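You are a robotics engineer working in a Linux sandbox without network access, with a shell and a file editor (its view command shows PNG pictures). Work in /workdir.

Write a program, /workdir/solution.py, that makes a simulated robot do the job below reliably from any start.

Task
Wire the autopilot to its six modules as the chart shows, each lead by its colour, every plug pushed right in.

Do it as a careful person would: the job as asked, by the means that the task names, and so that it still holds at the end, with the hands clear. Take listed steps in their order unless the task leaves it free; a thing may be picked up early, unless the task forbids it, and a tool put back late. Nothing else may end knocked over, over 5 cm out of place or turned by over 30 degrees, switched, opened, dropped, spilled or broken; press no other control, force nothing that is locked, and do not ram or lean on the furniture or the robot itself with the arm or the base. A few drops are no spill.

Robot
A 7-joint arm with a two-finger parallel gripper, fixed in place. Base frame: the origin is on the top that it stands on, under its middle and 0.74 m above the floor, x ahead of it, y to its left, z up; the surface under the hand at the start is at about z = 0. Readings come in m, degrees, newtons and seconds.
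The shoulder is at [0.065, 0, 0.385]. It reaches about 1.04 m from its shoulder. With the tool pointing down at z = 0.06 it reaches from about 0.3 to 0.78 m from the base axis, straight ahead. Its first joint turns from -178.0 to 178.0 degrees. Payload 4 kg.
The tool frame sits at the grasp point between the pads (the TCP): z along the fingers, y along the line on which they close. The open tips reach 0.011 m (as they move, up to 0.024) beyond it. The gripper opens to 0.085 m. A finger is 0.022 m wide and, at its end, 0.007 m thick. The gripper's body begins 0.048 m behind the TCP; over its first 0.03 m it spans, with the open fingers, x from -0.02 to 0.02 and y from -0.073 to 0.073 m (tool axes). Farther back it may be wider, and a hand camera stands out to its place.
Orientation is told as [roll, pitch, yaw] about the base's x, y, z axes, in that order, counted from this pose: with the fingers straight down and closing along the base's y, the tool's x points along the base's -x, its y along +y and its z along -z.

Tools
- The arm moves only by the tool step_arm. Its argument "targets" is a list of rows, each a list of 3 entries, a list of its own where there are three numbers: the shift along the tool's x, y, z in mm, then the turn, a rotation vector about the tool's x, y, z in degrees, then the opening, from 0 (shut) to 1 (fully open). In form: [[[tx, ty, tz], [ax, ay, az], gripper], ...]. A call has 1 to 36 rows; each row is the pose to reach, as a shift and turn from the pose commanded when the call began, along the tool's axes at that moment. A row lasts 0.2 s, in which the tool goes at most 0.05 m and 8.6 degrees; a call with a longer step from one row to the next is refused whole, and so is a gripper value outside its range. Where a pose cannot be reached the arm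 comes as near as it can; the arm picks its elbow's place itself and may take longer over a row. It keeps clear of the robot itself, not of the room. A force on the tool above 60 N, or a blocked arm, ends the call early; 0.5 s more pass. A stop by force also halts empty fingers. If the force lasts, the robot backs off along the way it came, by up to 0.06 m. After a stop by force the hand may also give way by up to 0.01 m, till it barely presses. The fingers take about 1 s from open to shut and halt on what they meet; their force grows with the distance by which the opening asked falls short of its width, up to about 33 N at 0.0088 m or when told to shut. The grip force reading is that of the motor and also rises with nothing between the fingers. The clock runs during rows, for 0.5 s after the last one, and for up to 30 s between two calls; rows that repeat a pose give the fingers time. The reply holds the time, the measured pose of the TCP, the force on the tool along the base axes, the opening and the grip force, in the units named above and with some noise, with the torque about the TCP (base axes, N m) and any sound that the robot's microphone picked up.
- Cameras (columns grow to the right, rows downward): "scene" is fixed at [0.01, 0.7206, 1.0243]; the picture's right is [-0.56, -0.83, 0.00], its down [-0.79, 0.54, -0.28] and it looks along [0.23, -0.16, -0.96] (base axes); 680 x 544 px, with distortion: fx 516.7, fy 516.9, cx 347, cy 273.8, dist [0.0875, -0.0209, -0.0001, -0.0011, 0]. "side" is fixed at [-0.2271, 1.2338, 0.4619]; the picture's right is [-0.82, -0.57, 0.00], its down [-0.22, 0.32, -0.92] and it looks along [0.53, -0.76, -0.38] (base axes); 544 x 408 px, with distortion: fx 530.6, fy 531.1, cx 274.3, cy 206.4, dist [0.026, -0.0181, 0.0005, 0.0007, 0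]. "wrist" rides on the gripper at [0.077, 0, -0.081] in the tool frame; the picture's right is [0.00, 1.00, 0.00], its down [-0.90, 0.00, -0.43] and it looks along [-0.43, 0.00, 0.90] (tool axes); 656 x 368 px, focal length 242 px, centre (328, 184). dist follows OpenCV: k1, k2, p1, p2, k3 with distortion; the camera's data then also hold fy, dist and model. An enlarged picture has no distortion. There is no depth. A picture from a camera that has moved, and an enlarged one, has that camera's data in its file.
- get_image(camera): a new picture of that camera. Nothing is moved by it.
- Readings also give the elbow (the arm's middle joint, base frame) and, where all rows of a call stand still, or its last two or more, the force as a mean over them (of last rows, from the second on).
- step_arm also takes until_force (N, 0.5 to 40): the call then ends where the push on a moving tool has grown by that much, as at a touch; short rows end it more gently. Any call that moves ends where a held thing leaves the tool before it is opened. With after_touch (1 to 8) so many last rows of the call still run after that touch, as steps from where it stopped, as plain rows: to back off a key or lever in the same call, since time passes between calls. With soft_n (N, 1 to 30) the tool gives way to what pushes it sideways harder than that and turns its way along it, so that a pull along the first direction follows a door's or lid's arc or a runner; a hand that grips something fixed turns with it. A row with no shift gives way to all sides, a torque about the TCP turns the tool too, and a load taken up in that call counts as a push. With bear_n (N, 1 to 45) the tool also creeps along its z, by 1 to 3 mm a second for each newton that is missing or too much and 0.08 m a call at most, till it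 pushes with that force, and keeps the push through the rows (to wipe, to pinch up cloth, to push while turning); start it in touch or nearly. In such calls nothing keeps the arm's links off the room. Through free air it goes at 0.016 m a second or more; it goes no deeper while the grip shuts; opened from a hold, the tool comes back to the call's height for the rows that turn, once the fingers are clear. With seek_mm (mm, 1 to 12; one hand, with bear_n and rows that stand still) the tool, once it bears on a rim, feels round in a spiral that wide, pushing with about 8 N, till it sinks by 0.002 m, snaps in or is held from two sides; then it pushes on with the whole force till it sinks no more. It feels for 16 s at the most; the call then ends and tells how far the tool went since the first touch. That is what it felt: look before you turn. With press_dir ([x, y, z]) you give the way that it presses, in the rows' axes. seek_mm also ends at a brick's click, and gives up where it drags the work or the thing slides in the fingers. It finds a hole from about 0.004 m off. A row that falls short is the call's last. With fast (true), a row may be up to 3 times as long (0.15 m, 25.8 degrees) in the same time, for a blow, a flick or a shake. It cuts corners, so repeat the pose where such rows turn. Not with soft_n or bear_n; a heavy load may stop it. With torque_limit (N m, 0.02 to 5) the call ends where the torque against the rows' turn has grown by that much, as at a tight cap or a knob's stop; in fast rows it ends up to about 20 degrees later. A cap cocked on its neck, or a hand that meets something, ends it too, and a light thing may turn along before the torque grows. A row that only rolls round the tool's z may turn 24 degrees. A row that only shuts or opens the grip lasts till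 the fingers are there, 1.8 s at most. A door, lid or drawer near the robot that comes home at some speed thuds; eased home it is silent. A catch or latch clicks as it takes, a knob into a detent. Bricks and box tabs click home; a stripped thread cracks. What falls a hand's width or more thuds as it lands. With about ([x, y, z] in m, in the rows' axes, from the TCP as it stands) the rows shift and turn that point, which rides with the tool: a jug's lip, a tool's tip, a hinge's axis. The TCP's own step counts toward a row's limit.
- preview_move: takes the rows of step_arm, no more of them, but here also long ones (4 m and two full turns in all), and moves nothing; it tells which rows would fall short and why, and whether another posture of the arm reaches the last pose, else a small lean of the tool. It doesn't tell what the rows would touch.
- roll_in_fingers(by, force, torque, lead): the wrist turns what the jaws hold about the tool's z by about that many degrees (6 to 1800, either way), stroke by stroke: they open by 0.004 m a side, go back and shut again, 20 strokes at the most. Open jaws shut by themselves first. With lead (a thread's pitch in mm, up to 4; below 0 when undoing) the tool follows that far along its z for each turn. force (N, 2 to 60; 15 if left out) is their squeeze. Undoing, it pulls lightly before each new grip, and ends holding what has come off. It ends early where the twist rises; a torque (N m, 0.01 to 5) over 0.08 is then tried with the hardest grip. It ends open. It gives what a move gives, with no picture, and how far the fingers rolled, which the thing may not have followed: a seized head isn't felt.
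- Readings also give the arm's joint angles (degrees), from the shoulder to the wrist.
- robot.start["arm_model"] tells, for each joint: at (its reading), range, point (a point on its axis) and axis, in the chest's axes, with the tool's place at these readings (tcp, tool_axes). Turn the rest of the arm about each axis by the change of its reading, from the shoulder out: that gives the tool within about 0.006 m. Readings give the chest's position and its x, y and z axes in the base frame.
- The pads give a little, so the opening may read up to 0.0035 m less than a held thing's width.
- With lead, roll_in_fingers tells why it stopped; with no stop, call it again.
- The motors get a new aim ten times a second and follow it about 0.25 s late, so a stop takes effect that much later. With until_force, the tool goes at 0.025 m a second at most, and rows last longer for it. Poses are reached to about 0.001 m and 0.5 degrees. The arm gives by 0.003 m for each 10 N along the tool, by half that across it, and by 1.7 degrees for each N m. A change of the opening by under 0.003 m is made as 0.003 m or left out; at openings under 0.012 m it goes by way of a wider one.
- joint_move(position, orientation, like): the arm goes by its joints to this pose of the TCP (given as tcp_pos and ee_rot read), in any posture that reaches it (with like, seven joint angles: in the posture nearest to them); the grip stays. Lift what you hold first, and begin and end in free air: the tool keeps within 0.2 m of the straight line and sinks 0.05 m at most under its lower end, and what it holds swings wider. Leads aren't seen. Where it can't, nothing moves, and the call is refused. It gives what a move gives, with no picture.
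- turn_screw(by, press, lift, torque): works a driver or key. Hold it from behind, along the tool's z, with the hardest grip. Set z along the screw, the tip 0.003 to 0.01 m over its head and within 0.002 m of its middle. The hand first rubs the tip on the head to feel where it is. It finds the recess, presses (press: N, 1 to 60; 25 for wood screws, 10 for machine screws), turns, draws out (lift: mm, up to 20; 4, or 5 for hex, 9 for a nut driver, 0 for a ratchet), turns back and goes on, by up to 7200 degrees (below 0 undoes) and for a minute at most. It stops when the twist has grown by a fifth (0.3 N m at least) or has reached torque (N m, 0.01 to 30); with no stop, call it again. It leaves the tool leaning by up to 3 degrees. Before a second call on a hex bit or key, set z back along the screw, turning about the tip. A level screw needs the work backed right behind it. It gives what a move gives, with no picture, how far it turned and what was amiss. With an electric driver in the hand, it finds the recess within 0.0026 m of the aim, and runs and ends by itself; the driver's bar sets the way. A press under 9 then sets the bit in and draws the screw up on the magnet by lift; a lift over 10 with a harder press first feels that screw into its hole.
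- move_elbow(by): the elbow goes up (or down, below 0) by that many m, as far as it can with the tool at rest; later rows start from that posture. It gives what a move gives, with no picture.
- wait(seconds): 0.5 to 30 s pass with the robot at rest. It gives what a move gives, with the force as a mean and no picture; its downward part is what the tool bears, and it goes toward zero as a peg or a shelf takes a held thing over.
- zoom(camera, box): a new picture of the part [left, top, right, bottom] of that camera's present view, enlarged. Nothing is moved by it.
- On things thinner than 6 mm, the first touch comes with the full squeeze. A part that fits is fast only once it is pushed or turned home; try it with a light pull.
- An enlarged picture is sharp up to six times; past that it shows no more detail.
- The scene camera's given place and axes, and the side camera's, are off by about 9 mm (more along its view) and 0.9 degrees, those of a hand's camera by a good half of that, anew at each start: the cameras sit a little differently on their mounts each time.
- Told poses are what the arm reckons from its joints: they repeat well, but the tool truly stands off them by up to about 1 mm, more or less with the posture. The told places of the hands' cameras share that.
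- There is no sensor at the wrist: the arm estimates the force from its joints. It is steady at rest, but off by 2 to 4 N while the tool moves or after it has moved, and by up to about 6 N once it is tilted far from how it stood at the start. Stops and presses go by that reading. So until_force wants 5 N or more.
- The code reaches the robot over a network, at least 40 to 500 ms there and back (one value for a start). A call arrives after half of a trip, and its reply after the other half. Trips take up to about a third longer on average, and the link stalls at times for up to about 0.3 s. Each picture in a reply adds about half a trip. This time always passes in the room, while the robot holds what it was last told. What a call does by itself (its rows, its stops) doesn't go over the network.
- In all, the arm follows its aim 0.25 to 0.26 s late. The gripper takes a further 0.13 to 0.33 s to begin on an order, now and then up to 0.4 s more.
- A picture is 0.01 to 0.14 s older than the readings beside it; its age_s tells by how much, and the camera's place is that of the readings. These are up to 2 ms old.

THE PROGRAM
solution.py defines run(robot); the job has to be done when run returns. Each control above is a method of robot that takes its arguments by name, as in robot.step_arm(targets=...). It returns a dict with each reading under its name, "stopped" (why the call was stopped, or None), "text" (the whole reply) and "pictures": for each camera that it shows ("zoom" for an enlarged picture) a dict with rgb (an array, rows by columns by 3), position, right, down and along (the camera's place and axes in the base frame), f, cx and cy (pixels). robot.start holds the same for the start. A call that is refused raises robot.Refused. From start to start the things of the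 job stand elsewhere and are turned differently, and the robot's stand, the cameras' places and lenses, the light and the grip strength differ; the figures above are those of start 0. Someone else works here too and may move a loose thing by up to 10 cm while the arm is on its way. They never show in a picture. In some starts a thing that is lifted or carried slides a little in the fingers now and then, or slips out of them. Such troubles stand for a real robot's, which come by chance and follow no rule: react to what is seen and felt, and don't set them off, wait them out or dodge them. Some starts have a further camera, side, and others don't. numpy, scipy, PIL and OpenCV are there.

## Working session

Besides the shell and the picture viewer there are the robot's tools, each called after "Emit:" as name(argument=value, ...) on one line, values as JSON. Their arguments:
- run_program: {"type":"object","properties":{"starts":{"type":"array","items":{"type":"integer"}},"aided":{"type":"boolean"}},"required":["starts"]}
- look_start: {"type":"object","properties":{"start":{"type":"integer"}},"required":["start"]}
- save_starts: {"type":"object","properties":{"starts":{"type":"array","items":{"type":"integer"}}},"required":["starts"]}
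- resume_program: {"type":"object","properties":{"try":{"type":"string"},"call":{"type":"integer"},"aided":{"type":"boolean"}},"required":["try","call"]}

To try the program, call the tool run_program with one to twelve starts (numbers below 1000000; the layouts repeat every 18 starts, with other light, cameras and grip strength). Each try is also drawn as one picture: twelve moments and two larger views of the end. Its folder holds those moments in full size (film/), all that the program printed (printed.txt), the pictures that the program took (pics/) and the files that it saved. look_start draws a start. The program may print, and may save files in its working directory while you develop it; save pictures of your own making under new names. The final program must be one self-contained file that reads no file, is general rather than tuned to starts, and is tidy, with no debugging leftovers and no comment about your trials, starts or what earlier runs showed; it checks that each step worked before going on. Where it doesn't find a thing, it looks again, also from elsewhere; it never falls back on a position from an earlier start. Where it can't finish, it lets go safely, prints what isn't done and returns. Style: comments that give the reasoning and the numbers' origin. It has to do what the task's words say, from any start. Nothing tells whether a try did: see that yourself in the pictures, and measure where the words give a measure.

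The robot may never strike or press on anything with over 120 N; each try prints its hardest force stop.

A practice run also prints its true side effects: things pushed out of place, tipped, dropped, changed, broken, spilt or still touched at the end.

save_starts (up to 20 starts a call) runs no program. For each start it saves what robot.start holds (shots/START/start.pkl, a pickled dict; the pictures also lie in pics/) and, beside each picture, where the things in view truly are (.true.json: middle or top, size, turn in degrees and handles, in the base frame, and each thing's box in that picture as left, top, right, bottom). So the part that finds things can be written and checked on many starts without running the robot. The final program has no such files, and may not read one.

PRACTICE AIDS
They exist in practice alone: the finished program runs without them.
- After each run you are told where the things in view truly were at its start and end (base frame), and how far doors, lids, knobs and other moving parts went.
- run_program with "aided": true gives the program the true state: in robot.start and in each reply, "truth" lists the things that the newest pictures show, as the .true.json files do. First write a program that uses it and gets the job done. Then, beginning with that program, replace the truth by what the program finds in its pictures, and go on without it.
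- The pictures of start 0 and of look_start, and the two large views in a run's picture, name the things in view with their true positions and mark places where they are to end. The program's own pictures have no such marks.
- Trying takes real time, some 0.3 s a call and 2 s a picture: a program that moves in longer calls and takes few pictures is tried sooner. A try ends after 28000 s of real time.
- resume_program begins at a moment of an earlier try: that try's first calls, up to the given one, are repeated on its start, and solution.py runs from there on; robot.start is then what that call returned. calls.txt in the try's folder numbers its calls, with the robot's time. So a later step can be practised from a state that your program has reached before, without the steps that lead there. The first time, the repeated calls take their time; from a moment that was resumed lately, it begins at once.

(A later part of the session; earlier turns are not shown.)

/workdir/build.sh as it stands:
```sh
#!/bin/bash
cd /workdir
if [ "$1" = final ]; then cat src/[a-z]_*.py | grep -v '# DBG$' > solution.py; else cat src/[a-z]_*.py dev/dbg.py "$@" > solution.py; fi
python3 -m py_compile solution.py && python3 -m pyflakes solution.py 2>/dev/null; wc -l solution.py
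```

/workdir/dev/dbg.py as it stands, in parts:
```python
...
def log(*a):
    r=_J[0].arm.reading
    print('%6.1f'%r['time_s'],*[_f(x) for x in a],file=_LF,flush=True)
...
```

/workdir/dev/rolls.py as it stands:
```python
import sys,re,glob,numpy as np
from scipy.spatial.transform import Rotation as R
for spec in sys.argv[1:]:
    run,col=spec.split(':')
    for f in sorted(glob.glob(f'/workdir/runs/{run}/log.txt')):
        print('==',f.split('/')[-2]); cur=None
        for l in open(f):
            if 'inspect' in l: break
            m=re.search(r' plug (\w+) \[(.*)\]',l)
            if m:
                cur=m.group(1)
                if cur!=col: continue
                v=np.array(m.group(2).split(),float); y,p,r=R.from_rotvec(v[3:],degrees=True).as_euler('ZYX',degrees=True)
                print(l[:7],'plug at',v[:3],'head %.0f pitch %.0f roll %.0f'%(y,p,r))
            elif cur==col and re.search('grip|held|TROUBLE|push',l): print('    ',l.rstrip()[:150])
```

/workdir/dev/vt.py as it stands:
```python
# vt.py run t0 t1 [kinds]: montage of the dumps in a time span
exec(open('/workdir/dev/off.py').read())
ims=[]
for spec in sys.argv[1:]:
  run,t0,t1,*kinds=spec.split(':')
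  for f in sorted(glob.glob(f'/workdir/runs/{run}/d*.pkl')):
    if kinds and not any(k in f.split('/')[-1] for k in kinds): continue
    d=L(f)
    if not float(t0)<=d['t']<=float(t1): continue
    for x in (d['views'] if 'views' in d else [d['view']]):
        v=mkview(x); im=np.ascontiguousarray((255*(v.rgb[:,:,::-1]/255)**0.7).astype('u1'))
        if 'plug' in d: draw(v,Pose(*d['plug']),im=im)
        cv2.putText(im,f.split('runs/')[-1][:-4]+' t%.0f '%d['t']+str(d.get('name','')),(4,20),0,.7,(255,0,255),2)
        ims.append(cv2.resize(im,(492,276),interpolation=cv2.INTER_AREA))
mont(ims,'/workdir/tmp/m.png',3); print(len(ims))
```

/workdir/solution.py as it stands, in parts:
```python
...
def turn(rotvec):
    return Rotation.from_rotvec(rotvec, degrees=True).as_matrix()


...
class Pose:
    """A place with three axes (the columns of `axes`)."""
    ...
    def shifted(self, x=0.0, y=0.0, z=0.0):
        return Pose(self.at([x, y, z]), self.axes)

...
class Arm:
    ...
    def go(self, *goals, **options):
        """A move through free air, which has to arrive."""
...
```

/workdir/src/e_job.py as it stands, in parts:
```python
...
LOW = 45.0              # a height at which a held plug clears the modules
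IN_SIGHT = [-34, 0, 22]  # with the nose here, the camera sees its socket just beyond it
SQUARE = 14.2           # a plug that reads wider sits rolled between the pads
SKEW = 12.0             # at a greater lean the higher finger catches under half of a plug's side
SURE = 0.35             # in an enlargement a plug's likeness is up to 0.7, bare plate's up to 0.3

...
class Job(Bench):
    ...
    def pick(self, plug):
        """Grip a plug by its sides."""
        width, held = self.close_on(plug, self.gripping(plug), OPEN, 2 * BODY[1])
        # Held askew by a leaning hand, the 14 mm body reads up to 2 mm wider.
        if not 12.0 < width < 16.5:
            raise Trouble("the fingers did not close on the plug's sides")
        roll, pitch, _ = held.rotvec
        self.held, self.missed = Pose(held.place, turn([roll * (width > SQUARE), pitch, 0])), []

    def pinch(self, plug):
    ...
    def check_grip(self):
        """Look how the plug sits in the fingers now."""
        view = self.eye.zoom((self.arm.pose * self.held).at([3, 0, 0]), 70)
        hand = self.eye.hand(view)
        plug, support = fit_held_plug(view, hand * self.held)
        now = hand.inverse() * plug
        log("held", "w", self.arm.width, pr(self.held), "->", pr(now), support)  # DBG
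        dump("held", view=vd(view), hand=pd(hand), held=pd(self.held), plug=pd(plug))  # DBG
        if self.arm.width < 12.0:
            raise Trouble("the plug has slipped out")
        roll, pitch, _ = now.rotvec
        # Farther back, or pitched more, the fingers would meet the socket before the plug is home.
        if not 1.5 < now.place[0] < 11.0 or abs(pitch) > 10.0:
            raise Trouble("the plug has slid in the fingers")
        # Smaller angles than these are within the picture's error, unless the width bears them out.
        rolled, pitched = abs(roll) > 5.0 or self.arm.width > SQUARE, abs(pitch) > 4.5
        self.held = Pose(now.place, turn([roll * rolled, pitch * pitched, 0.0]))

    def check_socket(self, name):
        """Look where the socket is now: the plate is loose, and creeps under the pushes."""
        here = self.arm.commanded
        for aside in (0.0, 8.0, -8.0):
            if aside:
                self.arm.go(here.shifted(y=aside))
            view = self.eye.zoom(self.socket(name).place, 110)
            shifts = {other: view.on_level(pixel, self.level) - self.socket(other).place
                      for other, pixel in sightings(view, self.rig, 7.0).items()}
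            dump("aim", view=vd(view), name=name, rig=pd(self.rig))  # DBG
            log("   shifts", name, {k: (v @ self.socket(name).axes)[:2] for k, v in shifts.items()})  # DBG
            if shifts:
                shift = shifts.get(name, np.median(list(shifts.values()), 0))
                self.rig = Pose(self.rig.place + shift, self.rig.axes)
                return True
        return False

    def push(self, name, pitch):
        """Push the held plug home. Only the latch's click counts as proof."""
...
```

```bash
cd /workdir && python3 dev/rolls.py '044_start149:red' '044_start151:red' '044_start152:green' '044_start159:red' '044_start160:purple'; grep -E "shifts" runs/044_start149/log.txt | awk '$1>360 && $1<420'; awk '$1>372 && $1<418' runs/044_start149/moves.txt | cut -c1-330; python3 dev/vt.py 044_start160:180:184 044_start149:365:392:held:aim 044_start162:393:395
```

```text
== 044_start149
 347.5  plug at [-116.3  320.5  -18.1] head -180 pitch 1 roll -0
      353.6 grip 14.80 lean 9.96 [  5.2   0.2 -22.1   9.3  -1.3   0.3] [-0.3 -1.1  2.1]
      368.4 held w 14.80 [  5.2   0.  -22.1   9.3  -1.3   0. ] -> [  5.    0.  -22.1   7.8  -1.3  -0. ] 0.58
      386.8 push TELEM seek -4.50 False [ 1.1 -0.8  1.  -2.  -0.8 -0.3] [-7.6  0.5 -0.4] 14.00
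      390.9 held w 14.00 [  5.    0.  -22.1   7.8   0.    0. ] -> [  4.5  -0.  -22.1   3.3   3.    0.2] 0.77
      403.6 push TELEM seek -7.00 False [ 2.2  0.3  0.4  0.2 -4.9  0.6] [-7.9  0.4 -1.2] 14.00
      407.1 push TELEM rock -2.50 False [ 3.9  0.6  0.4  0.  -2.2  0.1] [-6.7  0.1  1.5] 14.00
      410.6 push TELEM rock -5.50 False [ 4.1  0.4  0.5 -0.3 -5.4 -0.1] [-6.6 -1.5  2. ] 14.00
      414.1 push TELEM rock 1.50 True [7.4 0.3 0.6 0.2 1.5 0.1] [-7.9 -1.8  1.7] 14.00
 426.3  plug at [-153.7   53.2  -17.1] head 177 pitch 15 roll -1
      433.0 grip 14.00 lean 14.90 [  5.1   0.  -20.6   0.1  -0.1   0.3] [-0.6  0.3 -1.9]
      438.5 held w 14.00 [  5.1   0.  -20.6   0.   -0.1   0. ] -> [  5.1  -0.  -20.6  -0.    2.9   0. ] 0.63
      450.1 push MODEM seek -4.50 True [ 6.7  0.  -0.   1.   0.5 -1.5] [-7.   0.5  0.4] 14.00
== 044_start151
 406.9  plug at [-117.2  321.   -17.5] head 180 pitch 0 roll 0
      414.4 grip 14.90 lean 10.78 [  4.8   0.9 -21.7  10.9  -1.2  -0.1] [-0.4 -1.6  2.5]
      430.1 held w 14.90 [  4.8   0.  -21.7  10.9  -1.2   0. ] -> [  6.3  -0.  -21.7   6.4  -1.2  -0. ] 0.63
      446.5 push TELEM seek -4.50 True [ 8.  -0.2 -0.7 -0.8  3.8 -0.1] [-8.7 -1.1  1.4] 14.30
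 459.5  plug at [-140.4    2.7  -16.3] head -152 pitch 8 roll -0
      466.9 grip 13.90 lean 7.70 [  4.6  -0.3 -20.7  -0.1  -0.1   0.1] [-0.1 -0.   0.3]
      473.3 held w 13.90 [  4.6  -0.  -20.7  -0.   -0.1   0. ] -> [  5.4  -0.  -20.7   3.   -0.1   0. ] 0.58
      484.4 push MODEM seek -4.50 True [8.  0.2 0.1 1.  1.7 0. ] [-7.8  0.7  2.9] 13.90
== 044_start152
 129.2  plug at [-114.8 -320.2  -17.4] head 180 pitch 1 roll -0
      135.4 grip 14.70 lean 11.03 [  5.   -0.5 -22.1 -11.1  -1.4  -0.2] [-1.8  1.2  3.6]
      149.8 held w 14.40 [  5.   -0.  -22.1 -11.1  -1.4   0. ] -> [  4.5   0.  -22.1  -6.6  -1.4   0.1] 0.47
      170.7 push I2C seek -4.50 True [ 7.1  0.3  1.3 -3.8 -1.  -0.3] [-8.6  0.8  0.6] 14.10
 181.5  plug at [-121.4   90.6  -15.7] head 136 pitch 7 roll -0
      187.7 grip 14.10 lean 7.22 [  4.7  -0.4 -20.2  -0.1  -0.1   0.1] [ 0.5 -0.4  2.8]
      191.0 held w 14.10 [  4.7  -0.  -20.2  -0.   -0.1   0. ] -> [  4.2   0.  -20.2  -0.   -0.1  -0. ] 0.58
      199.6 push RANGE seek -4.50 True [ 7.   0.5  0.3 -0.7  0.1  0.1] [-8.   0.9  0.2] 14.10
 530.5  plug at [-65.3 107.7   0. ] head 90 pitch 0 roll -1
== 044_start159
 414.9  plug at [-116.9  321.6  -17. ] head 180 pitch 1 roll -0
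      423.8 grip 14.50 lean 7.12 [  5.4   0.2 -20.9   7.1  -0.6  -0. ] [0.6 1.3 1.9]
      439.8 held w 14.50 [  5.4   0.  -20.9   7.1  -0.6   0. ] -> [  5.4  -0.  -20.9   4.1  -3.6  -0.2] 0.50
      451.8 push TELEM seek -4.50 True [ 6.4 -0.1  0.3  0.1 -1.5 -0.1] [-7.3  0.4  1.1] 14.50
 464.9  plug at [-138.7   -2.7  -15.8] head -150 pitch 8 roll 0
      472.5 grip 13.90 lean 7.96 [  5.3  -0.4 -20.2  -0.1   0.2   0.2] [0.6 1.3 0.2]
      478.9 held w 13.90 [  5.3  -0.  -20.2   0.    0.2   0. ] -> [  6.   -0.  -20.2  -1.5   0.2   0. ] 0.59
      491.8 push MODEM seek -4.50 True [ 8.1  0.6 -0.   1.2  0.2 -1. ] [-7.1  1.1  1.4] 13.90
== 044_start160
 459.5  plug at [-117.3  268.   -17.1] head 180 pitch 0 roll -0
      466.2 grip 14.90 lean 10.18 [  5.    0.5 -21.8   9.9  -1.5   0.1] [ 0.9 -0.2  1.8]
      480.0 held w 14.00 [  5.    0.  -21.8   9.9  -1.5   0. ] -> [  5.    0.  -21.8   0.9   1.5   0.1] 0.53
      491.6 push MOTOR seek -4.50 True [ 6.4  0.1  0.6 -1.5  0.7  1. ] [-7.   1.3  0.7] 14.00
 505.1  plug at [-115.9   43.4  -16.1] head 139 pitch 7 roll -0
      511.3 grip 14.00 lean 7.23 [  4.6  -0.3 -24.7  -0.   -0.1  -0.1] [0.2 0.1 0.3]
      518.4 held w 14.00 [  4.6  -0.  -24.7  -0.   -0.1   0. ] -> [  5.6   0.  -24.7   1.5  -0.1   0. ] 0.63
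      531.7 push ESC seek -4.50 True [ 8.1 -0.1 -0.5 -0.3  2.  -0.2] [-8.4 -0.6  0.2] 14.00
 368.4    shifts TELEM {TELEM:[0.5 0.9]}
 390.9    shifts TELEM {TELEM:[ 0.5 -0.6]}
 386.8 15.1s  3 rows miss [ 5.4 -0.   2.4] at [365.5 527.2  52.3] h -0.1 t 9.8 F [-7.6  0.5 -0.4] w 14.0 q [ 56  71 -17  54  24  66 105]  stopped in row 3: it sank and bears again, or is held from two sides; the commanded pose is now the measured one the tool went since the first touch: [0.0016, -0.0004, 0.0026] stopped in row 3
 388.1  1.3s  4 rows miss [ 1.1 -0.   0.4] at [361.8 526.3  53.1] h 0.3 t 7.6 F [ 1.8  0.9 -1.4] w 14.0 q [ 54  69 -18  58  24  63 106]  
 389.9  1.8s  6 rows miss [-0.1  0.1 -0.4] at [359.6 527.2  73.4] h -0.2 t 8.1 F [ 1.   0.3 -0.5] w 14.0 q [ 55  68 -19  58  23  65 105]  
 390.9  1.0s  2 rows miss [0.2 0.2 0.4] at [330.9 527.2  74.2] h 0.2 t 7.6 F [ 1.5  0.7 -0.7] w 14.0 q [ 56  66 -19  62  23  62 102]  
 392.8  1.9s  5 rows miss [-1.   0.5  0.2] at [357.2 524.1  54.4] h 0.2 t 7.2 F [-1.6 -0.1 -2.4] w 14.0 q [ 56  62 -14  75  28  43  97]  
 393.8  1.0s  2 rows miss [-0.5 -0.4 -0.4] at [359.7 523.2  48.8] h 0.2 t 7.0 F [-1.9 -0.5 -0.9] w 14.0 q [ 56  63 -14  75  28  43  97]  
 403.6  9.8s  3 rows miss [6.  0.1 1.4] at [366.1 523.6  50.5] h 0.8 t 4.9 F [-7.9  0.4 -1.2] w 14.0 q [ 53  64 -17  73  28  45 100]  stopped in row 3: it sank and bears again, or is held from two sides; the commanded pose is now the measured one the tool went since the first touch: [0.0034, 0.0005, 0.0027] stopped in row 3: it 
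 406.4  2.8s 11 rows miss [1.9 0.3 0.1] at [368.9 524.2  51.6] h 0.4 t 1.6 F [-14.2  -3.1   4.3] w 14.0 q [ 51  65 -20  69  26  49 104]  
 407.1  0.7s  1 rows miss [9.2 0.2 0. ] at [368.8 524.1  51.5] h 0.3 t 2.2 F [-6.7  0.1  1.5] w 14.0 q [ 51  65 -19  70  26  48 103]  
 409.9  2.8s 11 rows miss [ 0.5 -0.   0.4] at [368.1 524.1  50.6] h 0.2 t 4.6 F [-16.   -1.2   4.3] w 14.0 q [ 53  64 -17  72  28  46 100]  
 410.6  0.7s  1 rows miss [ 8.6 -0.   0.1] at [367.8 524.1  50.3] h 0.1 t 5.4 F [-6.6 -1.5  2. ] w 14.0 q [ 54  64 -17  72  28  46  99]  
 413.4  2.8s 11 rows miss [ 3.5 -0.1  0.2] at [373.9 523.9  53.2] h 0.2 t 2.0 F [-13.8  -2.7   4.1] w 14.0 q [ 48  67 -22  66  24  53 108] snap 
 414.1  0.7s  1 rows miss [10.4 -0.1  0.1] at [373.7 523.8  53.1] h 0.3 t 1.5 F [-7.9 -1.8  1.7] w 14.0 q [ 48  66 -22  67  24  52 107]  
 415.7  1.6s  1 rows miss [0.5 0.5 0.4] at [374.2 524.3  53.5] h 0.3 t 1.5 F [-0.3  0.7 -0.7] w 21.5 q [ 48  66 -22  67  24  52 107]  
 417.2  1.5s  4 rows miss [ 2.6 -1.1 -1.4] at [378.  523.   97.1] h 0.3 t 0.9 F [ 0.2 -0.6 -0.7] w 21.8 q [ 48  62 -23  67  24  55 107]  
10
```

View /workdir/tmp/m.png

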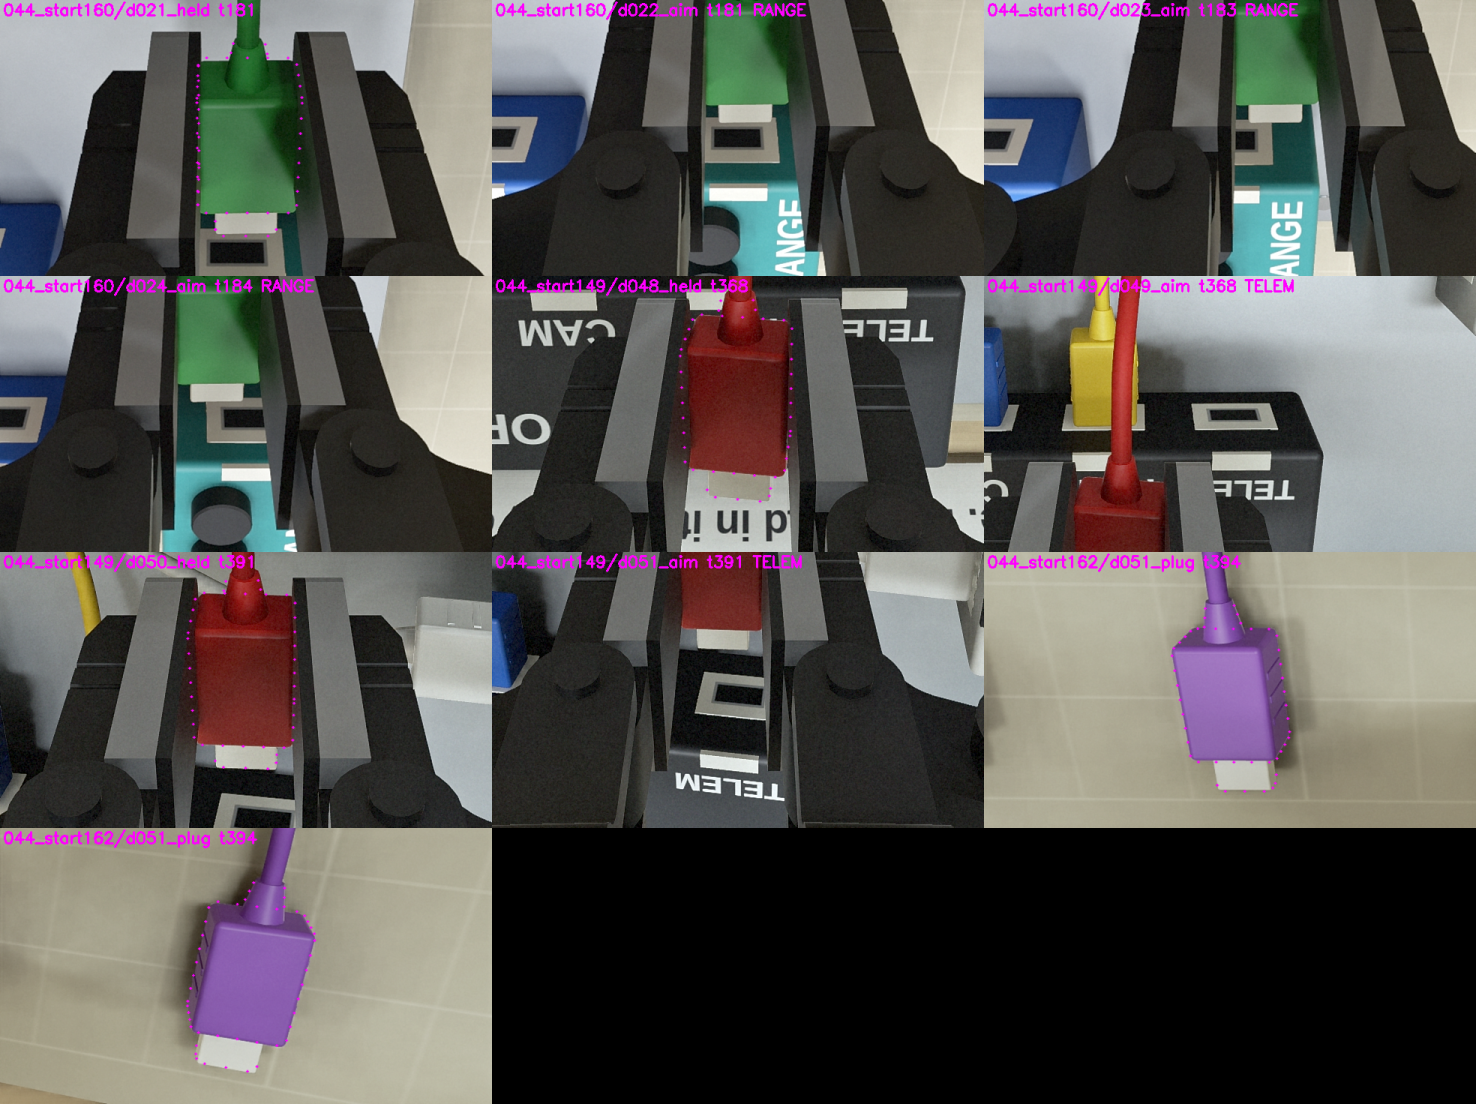

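```bash
cd /workdir && cat > dev/ends.py <<'E'
import sys,re,glob,numpy as np,collections
from scipy.spatial.transform import Rotation as R
rows=collections.defaultdict(list)
for pat in sys.argv[1:]:
  for f in sorted(glob.glob(f'/workdir/runs/{pat}/log.txt')):
    last=None; first={}; state={}
    for l in open(f):
        if 'inspect' in l: break
        m=re.search(r' plug (\w+) \[(.*)\]',l)
        if m: last=(m.group(1),np.array(m.group(2).split(),float))
        m=re.search(r' grip ([\d.]+) lean ([\d.]+) \[([^\]]*)\]',l)
        if m and last:
            c,v=last; h=np.array(m.group(3).split(),float)
            if state.get(c)==1:
                y,p,r=R.from_rotvec(v[3:],degrees=True).as_euler('ZYX',degrees=True)
                rows[c].append('%s roll0 %5.1f w %s -> (%4.0f %4.0f) h %4.0f p %3.0f r %3.0f heldz %.1f'%(f.split('/')[-2],first[c][0],first[c][1],v[0],v[1],y,p,r,h[2])); state[c]=2
            else: first[c]=(h[3],m.group(1))
        if ' push ' in l and 'True' in l and last[0] not in state: state[last[0]]=1
for c in rows:
    print(c); print('\n'.join(rows[c]))
E
python3 dev/ends.py '042_*' '044_*' '041_*'
```

```text
blue
042_start134 roll0  -0.1 w 13.90 -> (-137  -65) h -149 p   6 r   0 heldz -20.5
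042_start142 roll0   0.1 w 13.90 -> (-134  -68) h -143 p   7 r  -0 heldz -20.3
042_start143 roll0   1.0 w 14.00 -> (-132  -68) h -140 p   7 r  -0 heldz -19.3
042_start144 roll0   0.4 w 14.10 -> (-123  -88) h -136 p   7 r  -0 heldz -20.2
044_start149 roll0   0.1 w 14.00 -> (-135  -65) h -143 p   7 r   0 heldz -20.6
044_start151 roll0   0.1 w 13.90 -> (-134  -67) h -143 p   7 r  -0 heldz -20.8
044_start152 roll0   0.1 w 14.10 -> (-132  -73) h -143 p   7 r  -0 heldz -20.6
044_start159 roll0  -0.1 w 13.90 -> (-133  -68) h -143 p   7 r  -0 heldz -20.8
044_start160 roll0   1.1 w 14.00 -> (-133  -65) h -140 p   7 r   0 heldz -20.5
044_start162 roll0   0.1 w 14.10 -> (-134  -65) h -139 p   7 r   0 heldz -20.5
041_start113 roll0   0.0 w 14.10 -> (-134  -68) h -142 p   7 r  -0 heldz -20.1
041_start116 roll0  -0.1 w 14.10 -> (-136  -67) h -146 p   7 r  -0 heldz -20.9
041_start123 roll0  -0.2 w 14.10 -> (-136  -65) h -147 p   7 r   0 heldz -19.9
041_start124 roll0   0.9 w 14.10 -> (-122  -89) h -135 p   7 r   0 heldz -19.8
041_start125 roll0  -0.1 w 14.10 -> (-132  -65) h -138 p   8 r   0 heldz -20.1
041_start126 roll0   1.1 w 13.90 -> (-124  -85) h -137 p   8 r   0 heldz -19.8
green
042_start134 roll0 -10.0 w 14.80 -> (-144   50) h  158 p   6 r  -3 heldz -20.3
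042_start142 roll0  -0.1 w 13.90 -> (-123   87) h  137 p   8 r  -0 heldz -20.0
042_start143 roll0   0.0 w 14.00 -> (-122   89) h  136 p   7 r   0 heldz -20.5
042_start144 roll0  -0.1 w 14.10 -> (-126   83) h  140 p   7 r   0 heldz -20.0
044_start149 roll0  -0.2 w 14.00 -> (-122   89) h  137 p   8 r   0 heldz -20.4
044_start151 roll0   0.0 w 13.90 -> (-119   93) h  135 p   8 r  -0 heldz -23.4
044_start152 roll0 -11.1 w 14.70 -> (-121   91) h  136 p   7 r  -0 heldz -20.2
044_start159 roll0   0.2 w 13.90 -> (-134   72) h  150 p   7 r   0 heldz -19.7
044_start160 roll0  -0.0 w 14.00 -> (-121   91) h  136 p   8 r  -0 heldz -20.8
044_start162 roll0   0.0 w 14.10 -> (-125   85) h  139 p   7 r  -0 heldz -20.3
041_start113 roll0  -0.1 w 14.10 -> (-137   67) h  151 p   7 r   0 heldz -20.0
041_start116 roll0   0.2 w 14.10 -> (-110   72) h  126 p   6 r -79 heldz -23.8
041_start123 roll0  -0.1 w 14.10 -> (-122   91) h  136 p   7 r   0 heldz -19.8
041_start124 roll0  -0.2 w 14.10 -> (-118   95) h  134 p   7 r  -1 heldz -23.6
041_start125 roll0   0.1 w 14.10 -> (-125   85) h  138 p   7 r  -0 heldz -19.8
041_start126 roll0   0.2 w 13.90 -> (-124   87) h  138 p   8 r   0 heldz -20.6
yellow
042_start134 roll0  -0.0 w 13.90 -> (-135  -41) h -148 p   6 r   0 heldz -20.5
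042_start142 roll0  -0.0 w 13.90 -> (-135  -40) h -147 p   6 r   0 heldz -20.2
042_start143 roll0  -0.1 w 14.00 -> (-134  -42) h -146 p   6 r  -0 heldz -20.8
042_start144 roll0  -0.1 w 14.10 -> (-134  -41) h -146 p   6 r  -0 heldz -20.6
044_start149 roll0   0.2 w 14.00 -> (-136  -36) h -147 p   6 r  -0 heldz -19.8
044_start151 roll0  -0.1 w 13.90 -> (-135  -41) h -146 p   6 r  -0 heldz -19.4
044_start152 roll0   0.0 w 14.10 -> (-131  -47) h -144 p   6 r  -0 heldz -21.0
044_start159 roll0   0.0 w 13.90 -> (-134  -41) h -146 p   6 r   0 heldz -19.8
044_start160 roll0   0.1 w 14.00 -> (-133  -43) h -144 p   6 r   0 heldz -20.1
044_start162 roll0   0.0 w 14.10 -> (-140  -26) h -149 p   6 r   0 heldz -19.6
041_start113 roll0  -0.1 w 14.10 -> (-136  -37) h -146 p   6 r   0 heldz -19.9
041_start116 roll0  -0.2 w 14.10 -> (-129  -53) h -142 p   6 r  -0 heldz -20.5
041_start123 roll0  -0.0 w 14.10 -> (-136  -36) h -148 p   6 r  -0 heldz -20.5
041_start124 roll0   0.1 w 14.10 -> (-136  -38) h -147 p   6 r   0 heldz -20.1
041_start125 roll0  -0.0 w 14.10 -> (-135  -41) h -145 p   6 r   0 heldz -19.5
041_start126 roll0   0.1 w 13.90 -> (-135  -39) h -146 p   6 r   0 heldz -20.9
white
042_start134 roll0  -1.4 w 13.90 -> (-136   38) h  149 p   7 r  -0 heldz -20.7
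042_start142 roll0   0.1 w 13.90 -> (-133   43) h  147 p   7 r  -0 heldz -21.1
042_start143 roll0   0.1 w 14.00 -> (-134   42) h  147 p   7 r  -0 heldz -20.3
042_start144 roll0   0.0 w 14.10 -> (-122   61) h  137 p   8 r  -0 heldz -20.2
044_start149 roll0  -0.1 w 14.00 -> (-140   30) h  154 p   8 r  -1 heldz -19.8
044_start151 roll0  -0.1 w 13.90 -> (-134   42) h  148 p   7 r   0 heldz -20.5
044_start152 roll0  -1.5 w 14.10 -> (-135   39) h  150 p   7 r   0 heldz -20.5
044_start159 roll0   0.1 w 13.90 -> (-132   46) h  146 p   8 r   0 heldz -20.1
044_start160 roll0   0.2 w 14.00 -> (-140   31) h  152 p   7 r  -0 heldz -20.9
044_start162 roll0  -0.0 w 14.10 -> (-140   30) h  155 p   7 r   0 heldz -19.9
041_start113 roll0  -0.0 w 14.10 -> (-133   44) h  147 p   7 r   0 heldz -20.3
041_start116 roll0  -1.6 w 14.10 -> (-121   61) h  137 p   8 r   0 heldz -20.1
041_start123 roll0   0.2 w 14.10 -> (-135   39) h  149 p   7 r  -0 heldz -19.7
041_start124 roll0   0.2 w 14.10 -> (-140   31) h  154 p   7 r  -1 heldz -20.0
041_start125 roll0   0.1 w 14.10 -> (-139   33) h  152 p   7 r  -0 heldz -20.6
041_start126 roll0   0.1 w 13.90 -> (-116   69) h  134 p   8 r  -0 heldz -24.1
red
042_start134 roll0   0.1 w 13.90 -> (-124  -31) h -137 p   6 r  -0 heldz -20.0
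042_start142 roll0   5.6 w 14.50 -> (-138   -7) h -154 p   5 r  -0 heldz -19.5
042_start143 roll0   5.5 w 14.40 -> (-134  -13) h -145 p   6 r   0 heldz -20.5
042_start144 roll0   5.7 w 14.40 -> (-132  -16) h -146 p   6 r   0 heldz -20.4
044_start149 roll0   9.3 w 14.80 -> (-154   53) h  177 p  15 r  -1 heldz -20.6
044_start151 roll0  10.9 w 14.90 -> (-140    3) h -152 p   8 r  -0 heldz -20.7
044_start152 roll0   0.2 w 14.10 -> (-125  -29) h -138 p   6 r  -0 heldz -19.5
044_start159 roll0   7.1 w 14.50 -> (-139   -3) h -150 p   8 r   0 heldz -20.2
044_start160 roll0   5.5 w 14.30 -> (-135   -9) h -147 p   8 r  -0 heldz -20.1
044_start162 roll0   6.2 w 14.80 -> (-125  -27) h -142 p   7 r  -0 heldz -19.9
041_start113 roll0   0.0 w 14.10 -> (-138   -8) h -152 p   8 r  -0 heldz -19.9
041_start116 roll0  -0.2 w 14.10 -> (-127  -25) h -139 p   6 r  -0 heldz -20.3
041_start123 roll0   0.1 w 14.10 -> (-105  -27) h -125 p   9 r -72 heldz -22.7
041_start124 roll0   0.1 w 14.10 -> (-129  -11) h -128 p   4 r  28 heldz -23.6
041_start125 roll0  -0.2 w 14.10 -> (-128  -19) h -148 p   8 r  -0 heldz -20.6
041_start126 roll0   0.1 w 13.90 -> (-129  -15) h -148 p   8 r  -0 heldz -21.0
purple
042_start134 roll0   0.0 w 13.90 -> (-130   23) h  147 p   7 r   0 heldz -20.2
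042_start142 roll0   8.9 w 14.80 -> (-118   39) h  141 p   7 r  -0 heldz -23.7
042_start143 roll0  10.2 w 14.80 -> (-116   44) h  140 p   7 r   0 heldz -24.5
042_start144 roll0  10.1 w 14.70 -> (-116   44) h  139 p   7 r  -0 heldz -24.1
044_start149 roll0   0.5 w 14.00 -> (-120   37) h  141 p   7 r   0 heldz -20.5
044_start151 roll0   1.7 w 13.90 -> (-122   36) h  144 p   7 r   0 heldz -20.1
044_start152 roll0   0.1 w 14.10 -> (-130   24) h  146 p   6 r  -0 heldz -20.7
044_start159 roll0   0.1 w 13.90 -> (-121   35) h  142 p   7 r  -0 heldz -21.0
044_start160 roll0   9.9 w 14.90 -> (-116   43) h  139 p   7 r  -0 heldz -24.7
044_start162 roll0   9.5 w 14.80 -> (-113   48) h  138 p   7 r  -0 heldz -24.8
041_start113 roll0   1.6 w 14.10 -> (-120   40) h  142 p   7 r   0 heldz -20.6
041_start116 roll0  -0.1 w 14.10 -> (-130   23) h  147 p   7 r  -0 heldz -20.7
041_start123 roll0   0.2 w 14.10 -> (-135   11) h  163 p   6 r  -0 heldz -19.9
041_start124 roll0   9.9 w 14.70 -> (-118   42) h  140 p   7 r  -0 heldz -23.6
041_start125 roll0   8.5 w 14.70 -> (-129   25) h  154 p   7 r  -0 heldz -20.2
041_start126 roll0   9.6 w 15.00 -> (-115   46) h  139 p   7 r   0 heldz -24.3
```

```bash
cd /workdir && cp -r src tmp/src_044 && python3 - <<'E'
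def edit(p,pairs):
    s=open(p).read()
    for a,b in pairs:
        assert s.count(a)==1,(s.count(a),a)
        s=s.replace(a,b)
    open(p,'w').write(s)
edit('src/e_job.py',[
('''SQUARE = 14.2           # a plug that reads wider sits rolled between the pads
''',''),
('''IN_SIGHT = [-34, 0, 22]''','''IN_SIGHT = [-36, 0, 22]'''),
('''SKEW = 12.0             # at a greater lean the higher finger catches under half of a plug's side
''','''SKEW = 12.0             # at a greater lean the higher finger catches only half of a plug's side
'''),
('''        # Held askew by a leaning hand, the 14 mm body reads up to 2 mm wider.
''','''        # A leaning hand turns the 14 mm body only about half way square to its pads, so that
        # it reads up to 2 mm wider.
'''),
('''        roll, pitch, _ = held.rotvec
        self.held, self.missed = Pose(held.place, turn([roll * (width > SQUARE), pitch, 0])), []
''','''        self.held, self.missed = Pose(held.place, turn(held.rotvec * [0.5, 1, 1])), []
'''),
('''        # Smaller angles than these are within the picture's error, unless the width bears them out.
        rolled, pitched = abs(roll) > 5.0 or self.arm.width > SQUARE, abs(pitch) > 4.5
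        self.held = Pose(now.place, turn([roll * rolled, pitch * pitched, 0.0]))
''','''        # A rolled plug may turn square under the push. The socket allows 5 degrees either
        # way, so half the roll suits both cases. A small pitch is within the picture's error.
        self.held = Pose(now.place, turn([roll / 2, pitch * (abs(pitch) > 4.5), 0.0]))
'''),
('''        for aside in (0.0, 8.0, -8.0):
            if aside:
                self.arm.go(here.shifted(y=aside))
''','''        # The plug's nose, a finger or the cable may be in the line of sight.
        for back, aside in ((0, 0), (6, 0), (3, 8), (3, -8)):
            if back:
                self.arm.go(here.shifted(-back, aside))
'''),
])
E
./build.sh final && cat solution.py | sed -n '/^# -* getting about/,$p' | sed -n '1,420p' | grep -n -i -E "start [0-9]|run [0-9]|trial|debug|DBG|log\(|dump\(" ; python3 -m pyflakes solution.py; awk 'length>110' solution.py
```

```text
1400 solution.py
python3.13: No module named pyflakes
```

```bash
cd /workdir && ls runs/044_start152 | grep -v '^d[0-9]' ; ls runs/044_start152/film; ls runs/044_start152/pics | tail -4; cp solution.py tmp/final_045.py
```

```text
calls.txt
film
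film.png
log.txt
moves.txt
pics
printed.txt
solution.py
00_0s.png
01_15s.png
02_49s.png
03_78s.png
04_102s.png
05_133s.png
06_191s.png
07_239s.png
08_298s.png
09_371s.png
10_496s.png
11_599s.png
371_zoom.json
371_zoom.png
373_zoom.json
373_zoom.png
```

Emit:
run_program(starts=[180,181,182,183,184,186])

```text
start 180: the program ran to its end; ended at 657 s after 356 calls; force stops 0; side effects: none; picture: runs/045_start180/film.png
truly, at the start (base frame, m): red signal lead middle [0.271, 0.829, 0.011]; red plug middle [0.391, 0.833, 0.014], turned 92.0 degrees; red plug middle [0.152, 0.825, 0.014], turned 92.0 degrees; yellow signal lead middle [0.291, 0.294, 0.011]; yellow plug middle [0.41, 0.299, 0.014], turned 92.0 degrees; yellow plug middle [0.171, 0.29, 0.014], turned 92.0 degrees; blue signal lead middle [0.275, 0.723, 0.011]; blue plug middle [0.395, 0.728, 0.014], turned 92.0 degrees; blue plug middle [0.156, 0.72, 0.014], turned 92.0 degrees; green signal lead middle [0.294, 0.189, 0.011]; green plug middle [0.414, 0.194, 0.014], turned 92.0 degrees; green plug middle [0.175, 0.185, 0.014], turned 92.0 degrees; white signal lead middle [0.292, 0.242, 0.011]; white plug middle [0.412, 0.247, 0.014], turned 92.0 degrees; white plug middle [0.173, 0.238, 0.014], turned 92.0 degrees; purple signal lead middle [0.273, 0.776, 0.011]
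truly, at the end (base frame, m): red signal lead middle [0.282, 0.559, 0.028]; red plug middle [0.27, 0.62, 0.031], turned -178.0 degrees; red plug middle [0.361, 0.584, 0.031], turned -86.0 degrees; yellow signal lead middle [0.303, 0.494, 0.025]; yellow plug middle [0.362, 0.555, 0.031], turned 94.0 degrees; yellow plug middle [0.332, 0.4, 0.031], turned -178.0 degrees; blue signal lead middle [0.262, 0.49, 0.023]; blue plug middle [0.223, 0.396, 0.031], turned 3.0 degrees; blue plug middle [0.363, 0.526, 0.031], turned -88.0 degrees; green signal lead middle [0.263, 0.524, 0.025]; green plug middle [0.365, 0.497, 0.031], turned 93.0 degrees; green plug middle [0.215, 0.618, 0.031], turned 2.0 degrees; white signal lead middle [0.306, 0.522, 0.026]; white plug middle [0.365, 0.469, 0.031], turned 90.0 degrees; white plug middle [0.325, 0.622, 0.031], turned 2.0 degrees; purple signal lead middle [0.284, 0.461, 0.027]
TELEM: the plug lies awkwardly, so it is laid afresh first
All twelve plugs are home.

start 181: the program ran to its end; ended at 685 s after 325 calls; force stops 0; side effects: none; picture: runs/045_start181/film.png
truly, at the start (base frame, m): red signal lead middle [0.747, 0.33, 0.011]; red plug middle [0.832, 0.245, 0.014], turned 45.0 degrees; red plug middle [0.663, 0.414, 0.014], turned 45.0 degrees; yellow signal lead middle [0.369, -0.048, 0.011]; yellow plug middle [0.454, -0.133, 0.014], turned 45.0 degrees; yellow plug middle [0.285, 0.036, 0.014], turned 45.0 degrees; blue signal lead middle [0.673, 0.255, 0.011]; blue plug middle [0.758, 0.171, 0.014], turned 45.0 degrees; blue plug middle [0.589, 0.34, 0.014], turned 45.0 degrees; green signal lead middle [0.295, -0.123, 0.011]; green plug middle [0.38, -0.207, 0.014],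 turned 45.0 degrees; green plug middle [0.211, -0.038, 0.014], turned 45.0 degrees; white signal lead middle [0.332, -0.086, 0.011]; white plug middle [0.417, -0.17, 0.014], turned 45.0 degrees; white plug middle [0.248, -0.001, 0.014], turned 45.0 degrees; purple signal lead middle [0.71, 0.292, 0.011]
truly, at the end (base frame, m): red signal lead middle [0.557, 0.139, 0.027]; red plug middle [0.593, 0.189, 0.031], turned 134.0 degrees; red plug middle [0.63, 0.097, 0.031], turned -134.0 degrees; yellow signal lead middle [0.525, 0.079, 0.025]; yellow plug middle [0.609, 0.077, 0.031], turned 46.0 degrees; yellow plug middle [0.475, -0.007, 0.031], turned 137.0 degrees; blue signal lead middle [0.491, 0.106, 0.023]; blue plug middle [0.589, 0.056, 0.031], turned 47.0 degrees; blue plug middle [0.397, 0.07, 0.031], turned 136.0 degrees; green signal lead middle [0.519, 0.128, 0.025]; green plug middle [0.569, 0.036, 0.031], turned 45.0 degrees; green plug middle [0.555, 0.228, 0.031], turned -45.0 degrees; white signal lead middle [0.546, 0.094, 0.026]; white plug middle [0.548, 0.015, 0.031], turned 45.0 degrees; white plug middle [0.632, 0.15, 0.031], turned -45.0 degrees; purple signal lead middle [0.488, 0.069, 0.027]
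All twelve plugs are home.

start 182: the program ran to its end; ended at 634 s after 323 calls; force stops 0; side effects: none; picture: runs/045_start182/film.png
truly, at the start (base frame, m): red signal lead middle [0.293, 0.757, 0.011]; red plug middle [0.412, 0.759, 0.014], turned 91.0 degrees; red plug middle [0.173, 0.756, 0.014], turned 91.0 degrees; yellow signal lead middle [0.299, 0.222, 0.011]; yellow plug middle [0.418, 0.224, 0.014], turned 91.0 degrees; yellow plug middle [0.179, 0.221, 0.014], turned 91.0 degrees; blue signal lead middle [0.294, 0.652, 0.011]; blue plug middle [0.414, 0.654, 0.014], turned 91.0 degrees; blue plug middle [0.175, 0.651, 0.014], turned 91.0 degrees; green signal lead middle [0.3, 0.117, 0.011]; green plug middle [0.42, 0.119, 0.014], turned 91.0 degrees; green plug middle [0.181, 0.116, 0.014], turned 91.0 degrees; white signal lead middle [0.299, 0.17, 0.011]; white plug middle [0.419, 0.172, 0.014], turned 91.0 degrees; white plug middle [0.18, 0.169, 0.014], turned 91.0 degrees; purple signal lead middle [0.294, 0.704, 0.011]
truly, at the end (base frame, m): red signal lead middle [0.297, 0.487, 0.028]; red plug middle [0.286, 0.548, 0.031], turned -179.0 degrees; red plug middle [0.377, 0.511, 0.031], turned -89.0 degrees; yellow signal lead middle [0.318, 0.421, 0.025]; yellow plug middle [0.378, 0.481, 0.031], turned 92.0 degrees; yellow plug middle [0.345, 0.326, 0.031], turned -178.0 degrees; blue signal lead middle [0.276, 0.417, 0.023]; blue plug middle [0.235, 0.324, 0.031], turned 2.0 degrees; blue plug middle [0.378, 0.452, 0.031], turned -88.0 degrees; green signal lead middle [0.278, 0.451, 0.025]; green plug middle [0.379, 0.423, 0.031], turned 92.0 degrees; green plug middle [0.231, 0.547, 0.031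], turned 1.0 degrees; white signal lead middle [0.321, 0.448, 0.026]; white plug middle [0.38, 0.395, 0.031], turned 91.0 degrees; white plug middle [0.341, 0.549, 0.031], turned 1.0 degrees; purple signal lead middle [0.299, 0.389, 0.027]
All twelve plugs are home.

start 183: the program ran to its end; ended at 666 s after 354 calls; force stops 0; side effects: none; picture: runs/045_start183/film.png
truly, at the start (base frame, m): red signal lead middle [0.289, 0.762, 0.011]; red plug middle [0.408, 0.764, 0.014], turned 91.0 degrees; red plug middle [0.169, 0.761, 0.014], turned 91.0 degrees; yellow signal lead middle [0.297, 0.228, 0.011]; yellow plug middle [0.416, 0.229, 0.014], turned 91.0 degrees; yellow plug middle [0.177, 0.226, 0.014], turned 91.0 degrees; blue signal lead middle [0.29, 0.657, 0.011]; blue plug middle [0.41, 0.659, 0.014], turned 91.0 degrees; blue plug middle [0.171, 0.656, 0.014], turned 91.0 degrees; green signal lead middle [0.298, 0.122, 0.011]; green plug middle [0.418, 0.124, 0.014], turned 91.0 degrees; green plug middle [0.179, 0.121, 0.014], turned 91.0 degrees; white signal lead middle [0.297, 0.175, 0.011]; white plug middle [0.417, 0.177, 0.014], turned 91.0 degrees; white plug middle [0.178, 0.174, 0.014], turned 91.0 degrees; purple signal lead middle [0.29, 0.71, 0.011]
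truly, at the end (base frame, m): red signal lead middle [0.294, 0.494, 0.026]; red plug middle [0.283, 0.555, 0.031], turned -180.0 degrees; red plug middle [0.375, 0.517, 0.031], turned -89.0 degrees; yellow signal lead middle [0.314, 0.427, 0.025]; yellow plug middle [0.375, 0.487, 0.031], turned 93.0 degrees; yellow plug middle [0.342, 0.333, 0.031], turned -179.0 degrees; blue signal lead middle [0.272, 0.424, 0.023]; blue plug middle [0.231, 0.331, 0.031], turned 2.0 degrees; blue plug middle [0.375, 0.459, 0.031], turned -89.0 degrees; green signal lead middle [0.275, 0.458, 0.025]; green plug middle [0.376, 0.43, 0.031], turned 92.0 degrees; green plug middle [0.229, 0.554, 0.031], turned 1.0 degrees; white signal lead middle [0.318, 0.455, 0.026]; white plug middle [0.376, 0.401, 0.031], turned 89.0 degrees; white plug middle [0.339, 0.555, 0.031], turned 1.0 degrees; purple signal lead middle [0.296, 0.395, 0.027]
All twelve plugs are home.

start 184: the program ran to its end; ended at 692 s after 323 calls; force stops 0; side effects: none; picture: runs/045_start184/film.png
truly, at the start (base frame, m): red signal lead middle [0.3, 0.72, 0.011]; red plug middle [0.419, 0.72, 0.014], turned 90.0 degrees; red plug middle [0.18, 0.72, 0.014], turned 90.0 degrees; yellow signal lead middle [0.3, 0.185, 0.011]; yellow plug middle [0.419, 0.185, 0.014], turned 90.0 degrees; yellow plug middle [0.18, 0.185, 0.014], turned 90.0 degrees; blue signal lead middle [0.3, 0.615, 0.011]; blue plug middle [0.419, 0.615, 0.014], turned 90.0 degrees; blue plug middle [0.18, 0.615, 0.014], turned 90.0 degrees; green signal lead middle [0.3, 0.08, 0.011]; green plug middle [0.419, 0.08, 0.014], turned 90.0 degrees; green plug middle [0.18, 0.08, 0.014], turned 90.0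 degrees; white signal lead middle [0.3, 0.133, 0.011]; white plug middle [0.419, 0.133, 0.014], turned 90.0 degrees; white plug middle [0.18, 0.133, 0.014], turned 90.0 degrees; purple signal lead middle [0.3, 0.667, 0.011]
truly, at the end (base frame, m): red signal lead middle [0.301, 0.45, 0.028]; red plug middle [0.291, 0.511, 0.031], turned 179.0 degrees; red plug middle [0.381, 0.472, 0.031], turned -89.0 degrees; yellow signal lead middle [0.32, 0.384, 0.025]; yellow plug middle [0.381, 0.443, 0.031], turned 92.0 degrees; yellow plug middle [0.346, 0.288, 0.031], turned -179.0 degrees; blue signal lead middle [0.278, 0.38, 0.023]; blue plug middle [0.381, 0.414, 0.031], turned 91.0 degrees; blue plug middle [0.236, 0.288, 0.031], turned -179.0 degrees; green signal lead middle [0.281, 0.415, 0.025]; green plug middle [0.381, 0.385, 0.031], turned 90.0 degrees; green plug middle [0.236, 0.511, 0.031], turned 0.0 degrees; white signal lead middle [0.324, 0.411, 0.026]; white plug middle [0.381, 0.357, 0.031], turned 87.0 degrees; white plug middle [0.346, 0.511, 0.031], turned 0.0 degrees; purple signal lead middle [0.301, 0.352, 0.027]
All twelve plugs are home.

start 186: the program ran to its end; ended at 625 s after 322 calls; force stops 0; side effects: none; picture: runs/045_start186/film.png
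truly, at the start (base frame, m): red signal lead middle [0.749, 0.338, 0.011]; red plug middle [0.831, 0.251, 0.014], turned 43.0 degrees; red plug middle [0.667, 0.425, 0.014], turned 43.0 degrees; yellow signal lead middle [0.358, -0.027, 0.011]; yellow plug middle [0.44, -0.115, 0.014], turned 43.0 degrees; yellow plug middle [0.277, 0.06, 0.014], turned 43.0 degrees; blue signal lead middle [0.672, 0.266, 0.011]; blue plug middle [0.754, 0.179, 0.014], turned 43.0 degrees; blue plug middle [0.591, 0.354, 0.014], turned 43.0 degrees; green signal lead middle [0.281, -0.099, 0.011]; green plug middle [0.363, -0.186, 0.014], turned 43.0 degrees; green plug middle [0.2, -0.012, 0.014], turned 43.0 degrees; white signal lead middle [0.32, -0.063, 0.011]; white plug middle [0.402, -0.15, 0.014], turned 43.0 degrees; white plug middle [0.239, 0.024, 0.014], turned 43.0 degrees; purple signal lead middle [0.71, 0.302, 0.011]
truly, at the end (base frame, m): red signal lead middle [0.553, 0.153, 0.028]; red plug middle [0.591, 0.202, 0.031], turned 133.0 degrees; red plug middle [0.624, 0.109, 0.031], turned -137.0 degrees; yellow signal lead middle [0.518, 0.094, 0.025]; yellow plug middle [0.603, 0.089, 0.031], turned 43.0 degrees; yellow plug middle [0.466, 0.009, 0.031], turned 133.0 degrees; blue signal lead middle [0.487, 0.122, 0.023]; blue plug middle [0.582, 0.07, 0.031], turned 43.0 degrees; blue plug middle [0.391, 0.09, 0.031], turned 133.0 degrees; green signal lead middle [0.514, 0.144, 0.025]; green plug middle [0.56, 0.05, 0.031], turned 43.0 degrees; green plug middle [0.553, 0.242, 0.031], turned -47.0 degrees; white signal lead middle [0.54, 0.11, 0.026]; white plug middle [0.539, 0.03, 0.031], turned 41.0 degrees; white plug middle [0.628, 0.162, 0.031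], turned -47.0 degrees; purple signal lead middle [0.481, 0.086, 0.028]
All twelve plugs are home.
```

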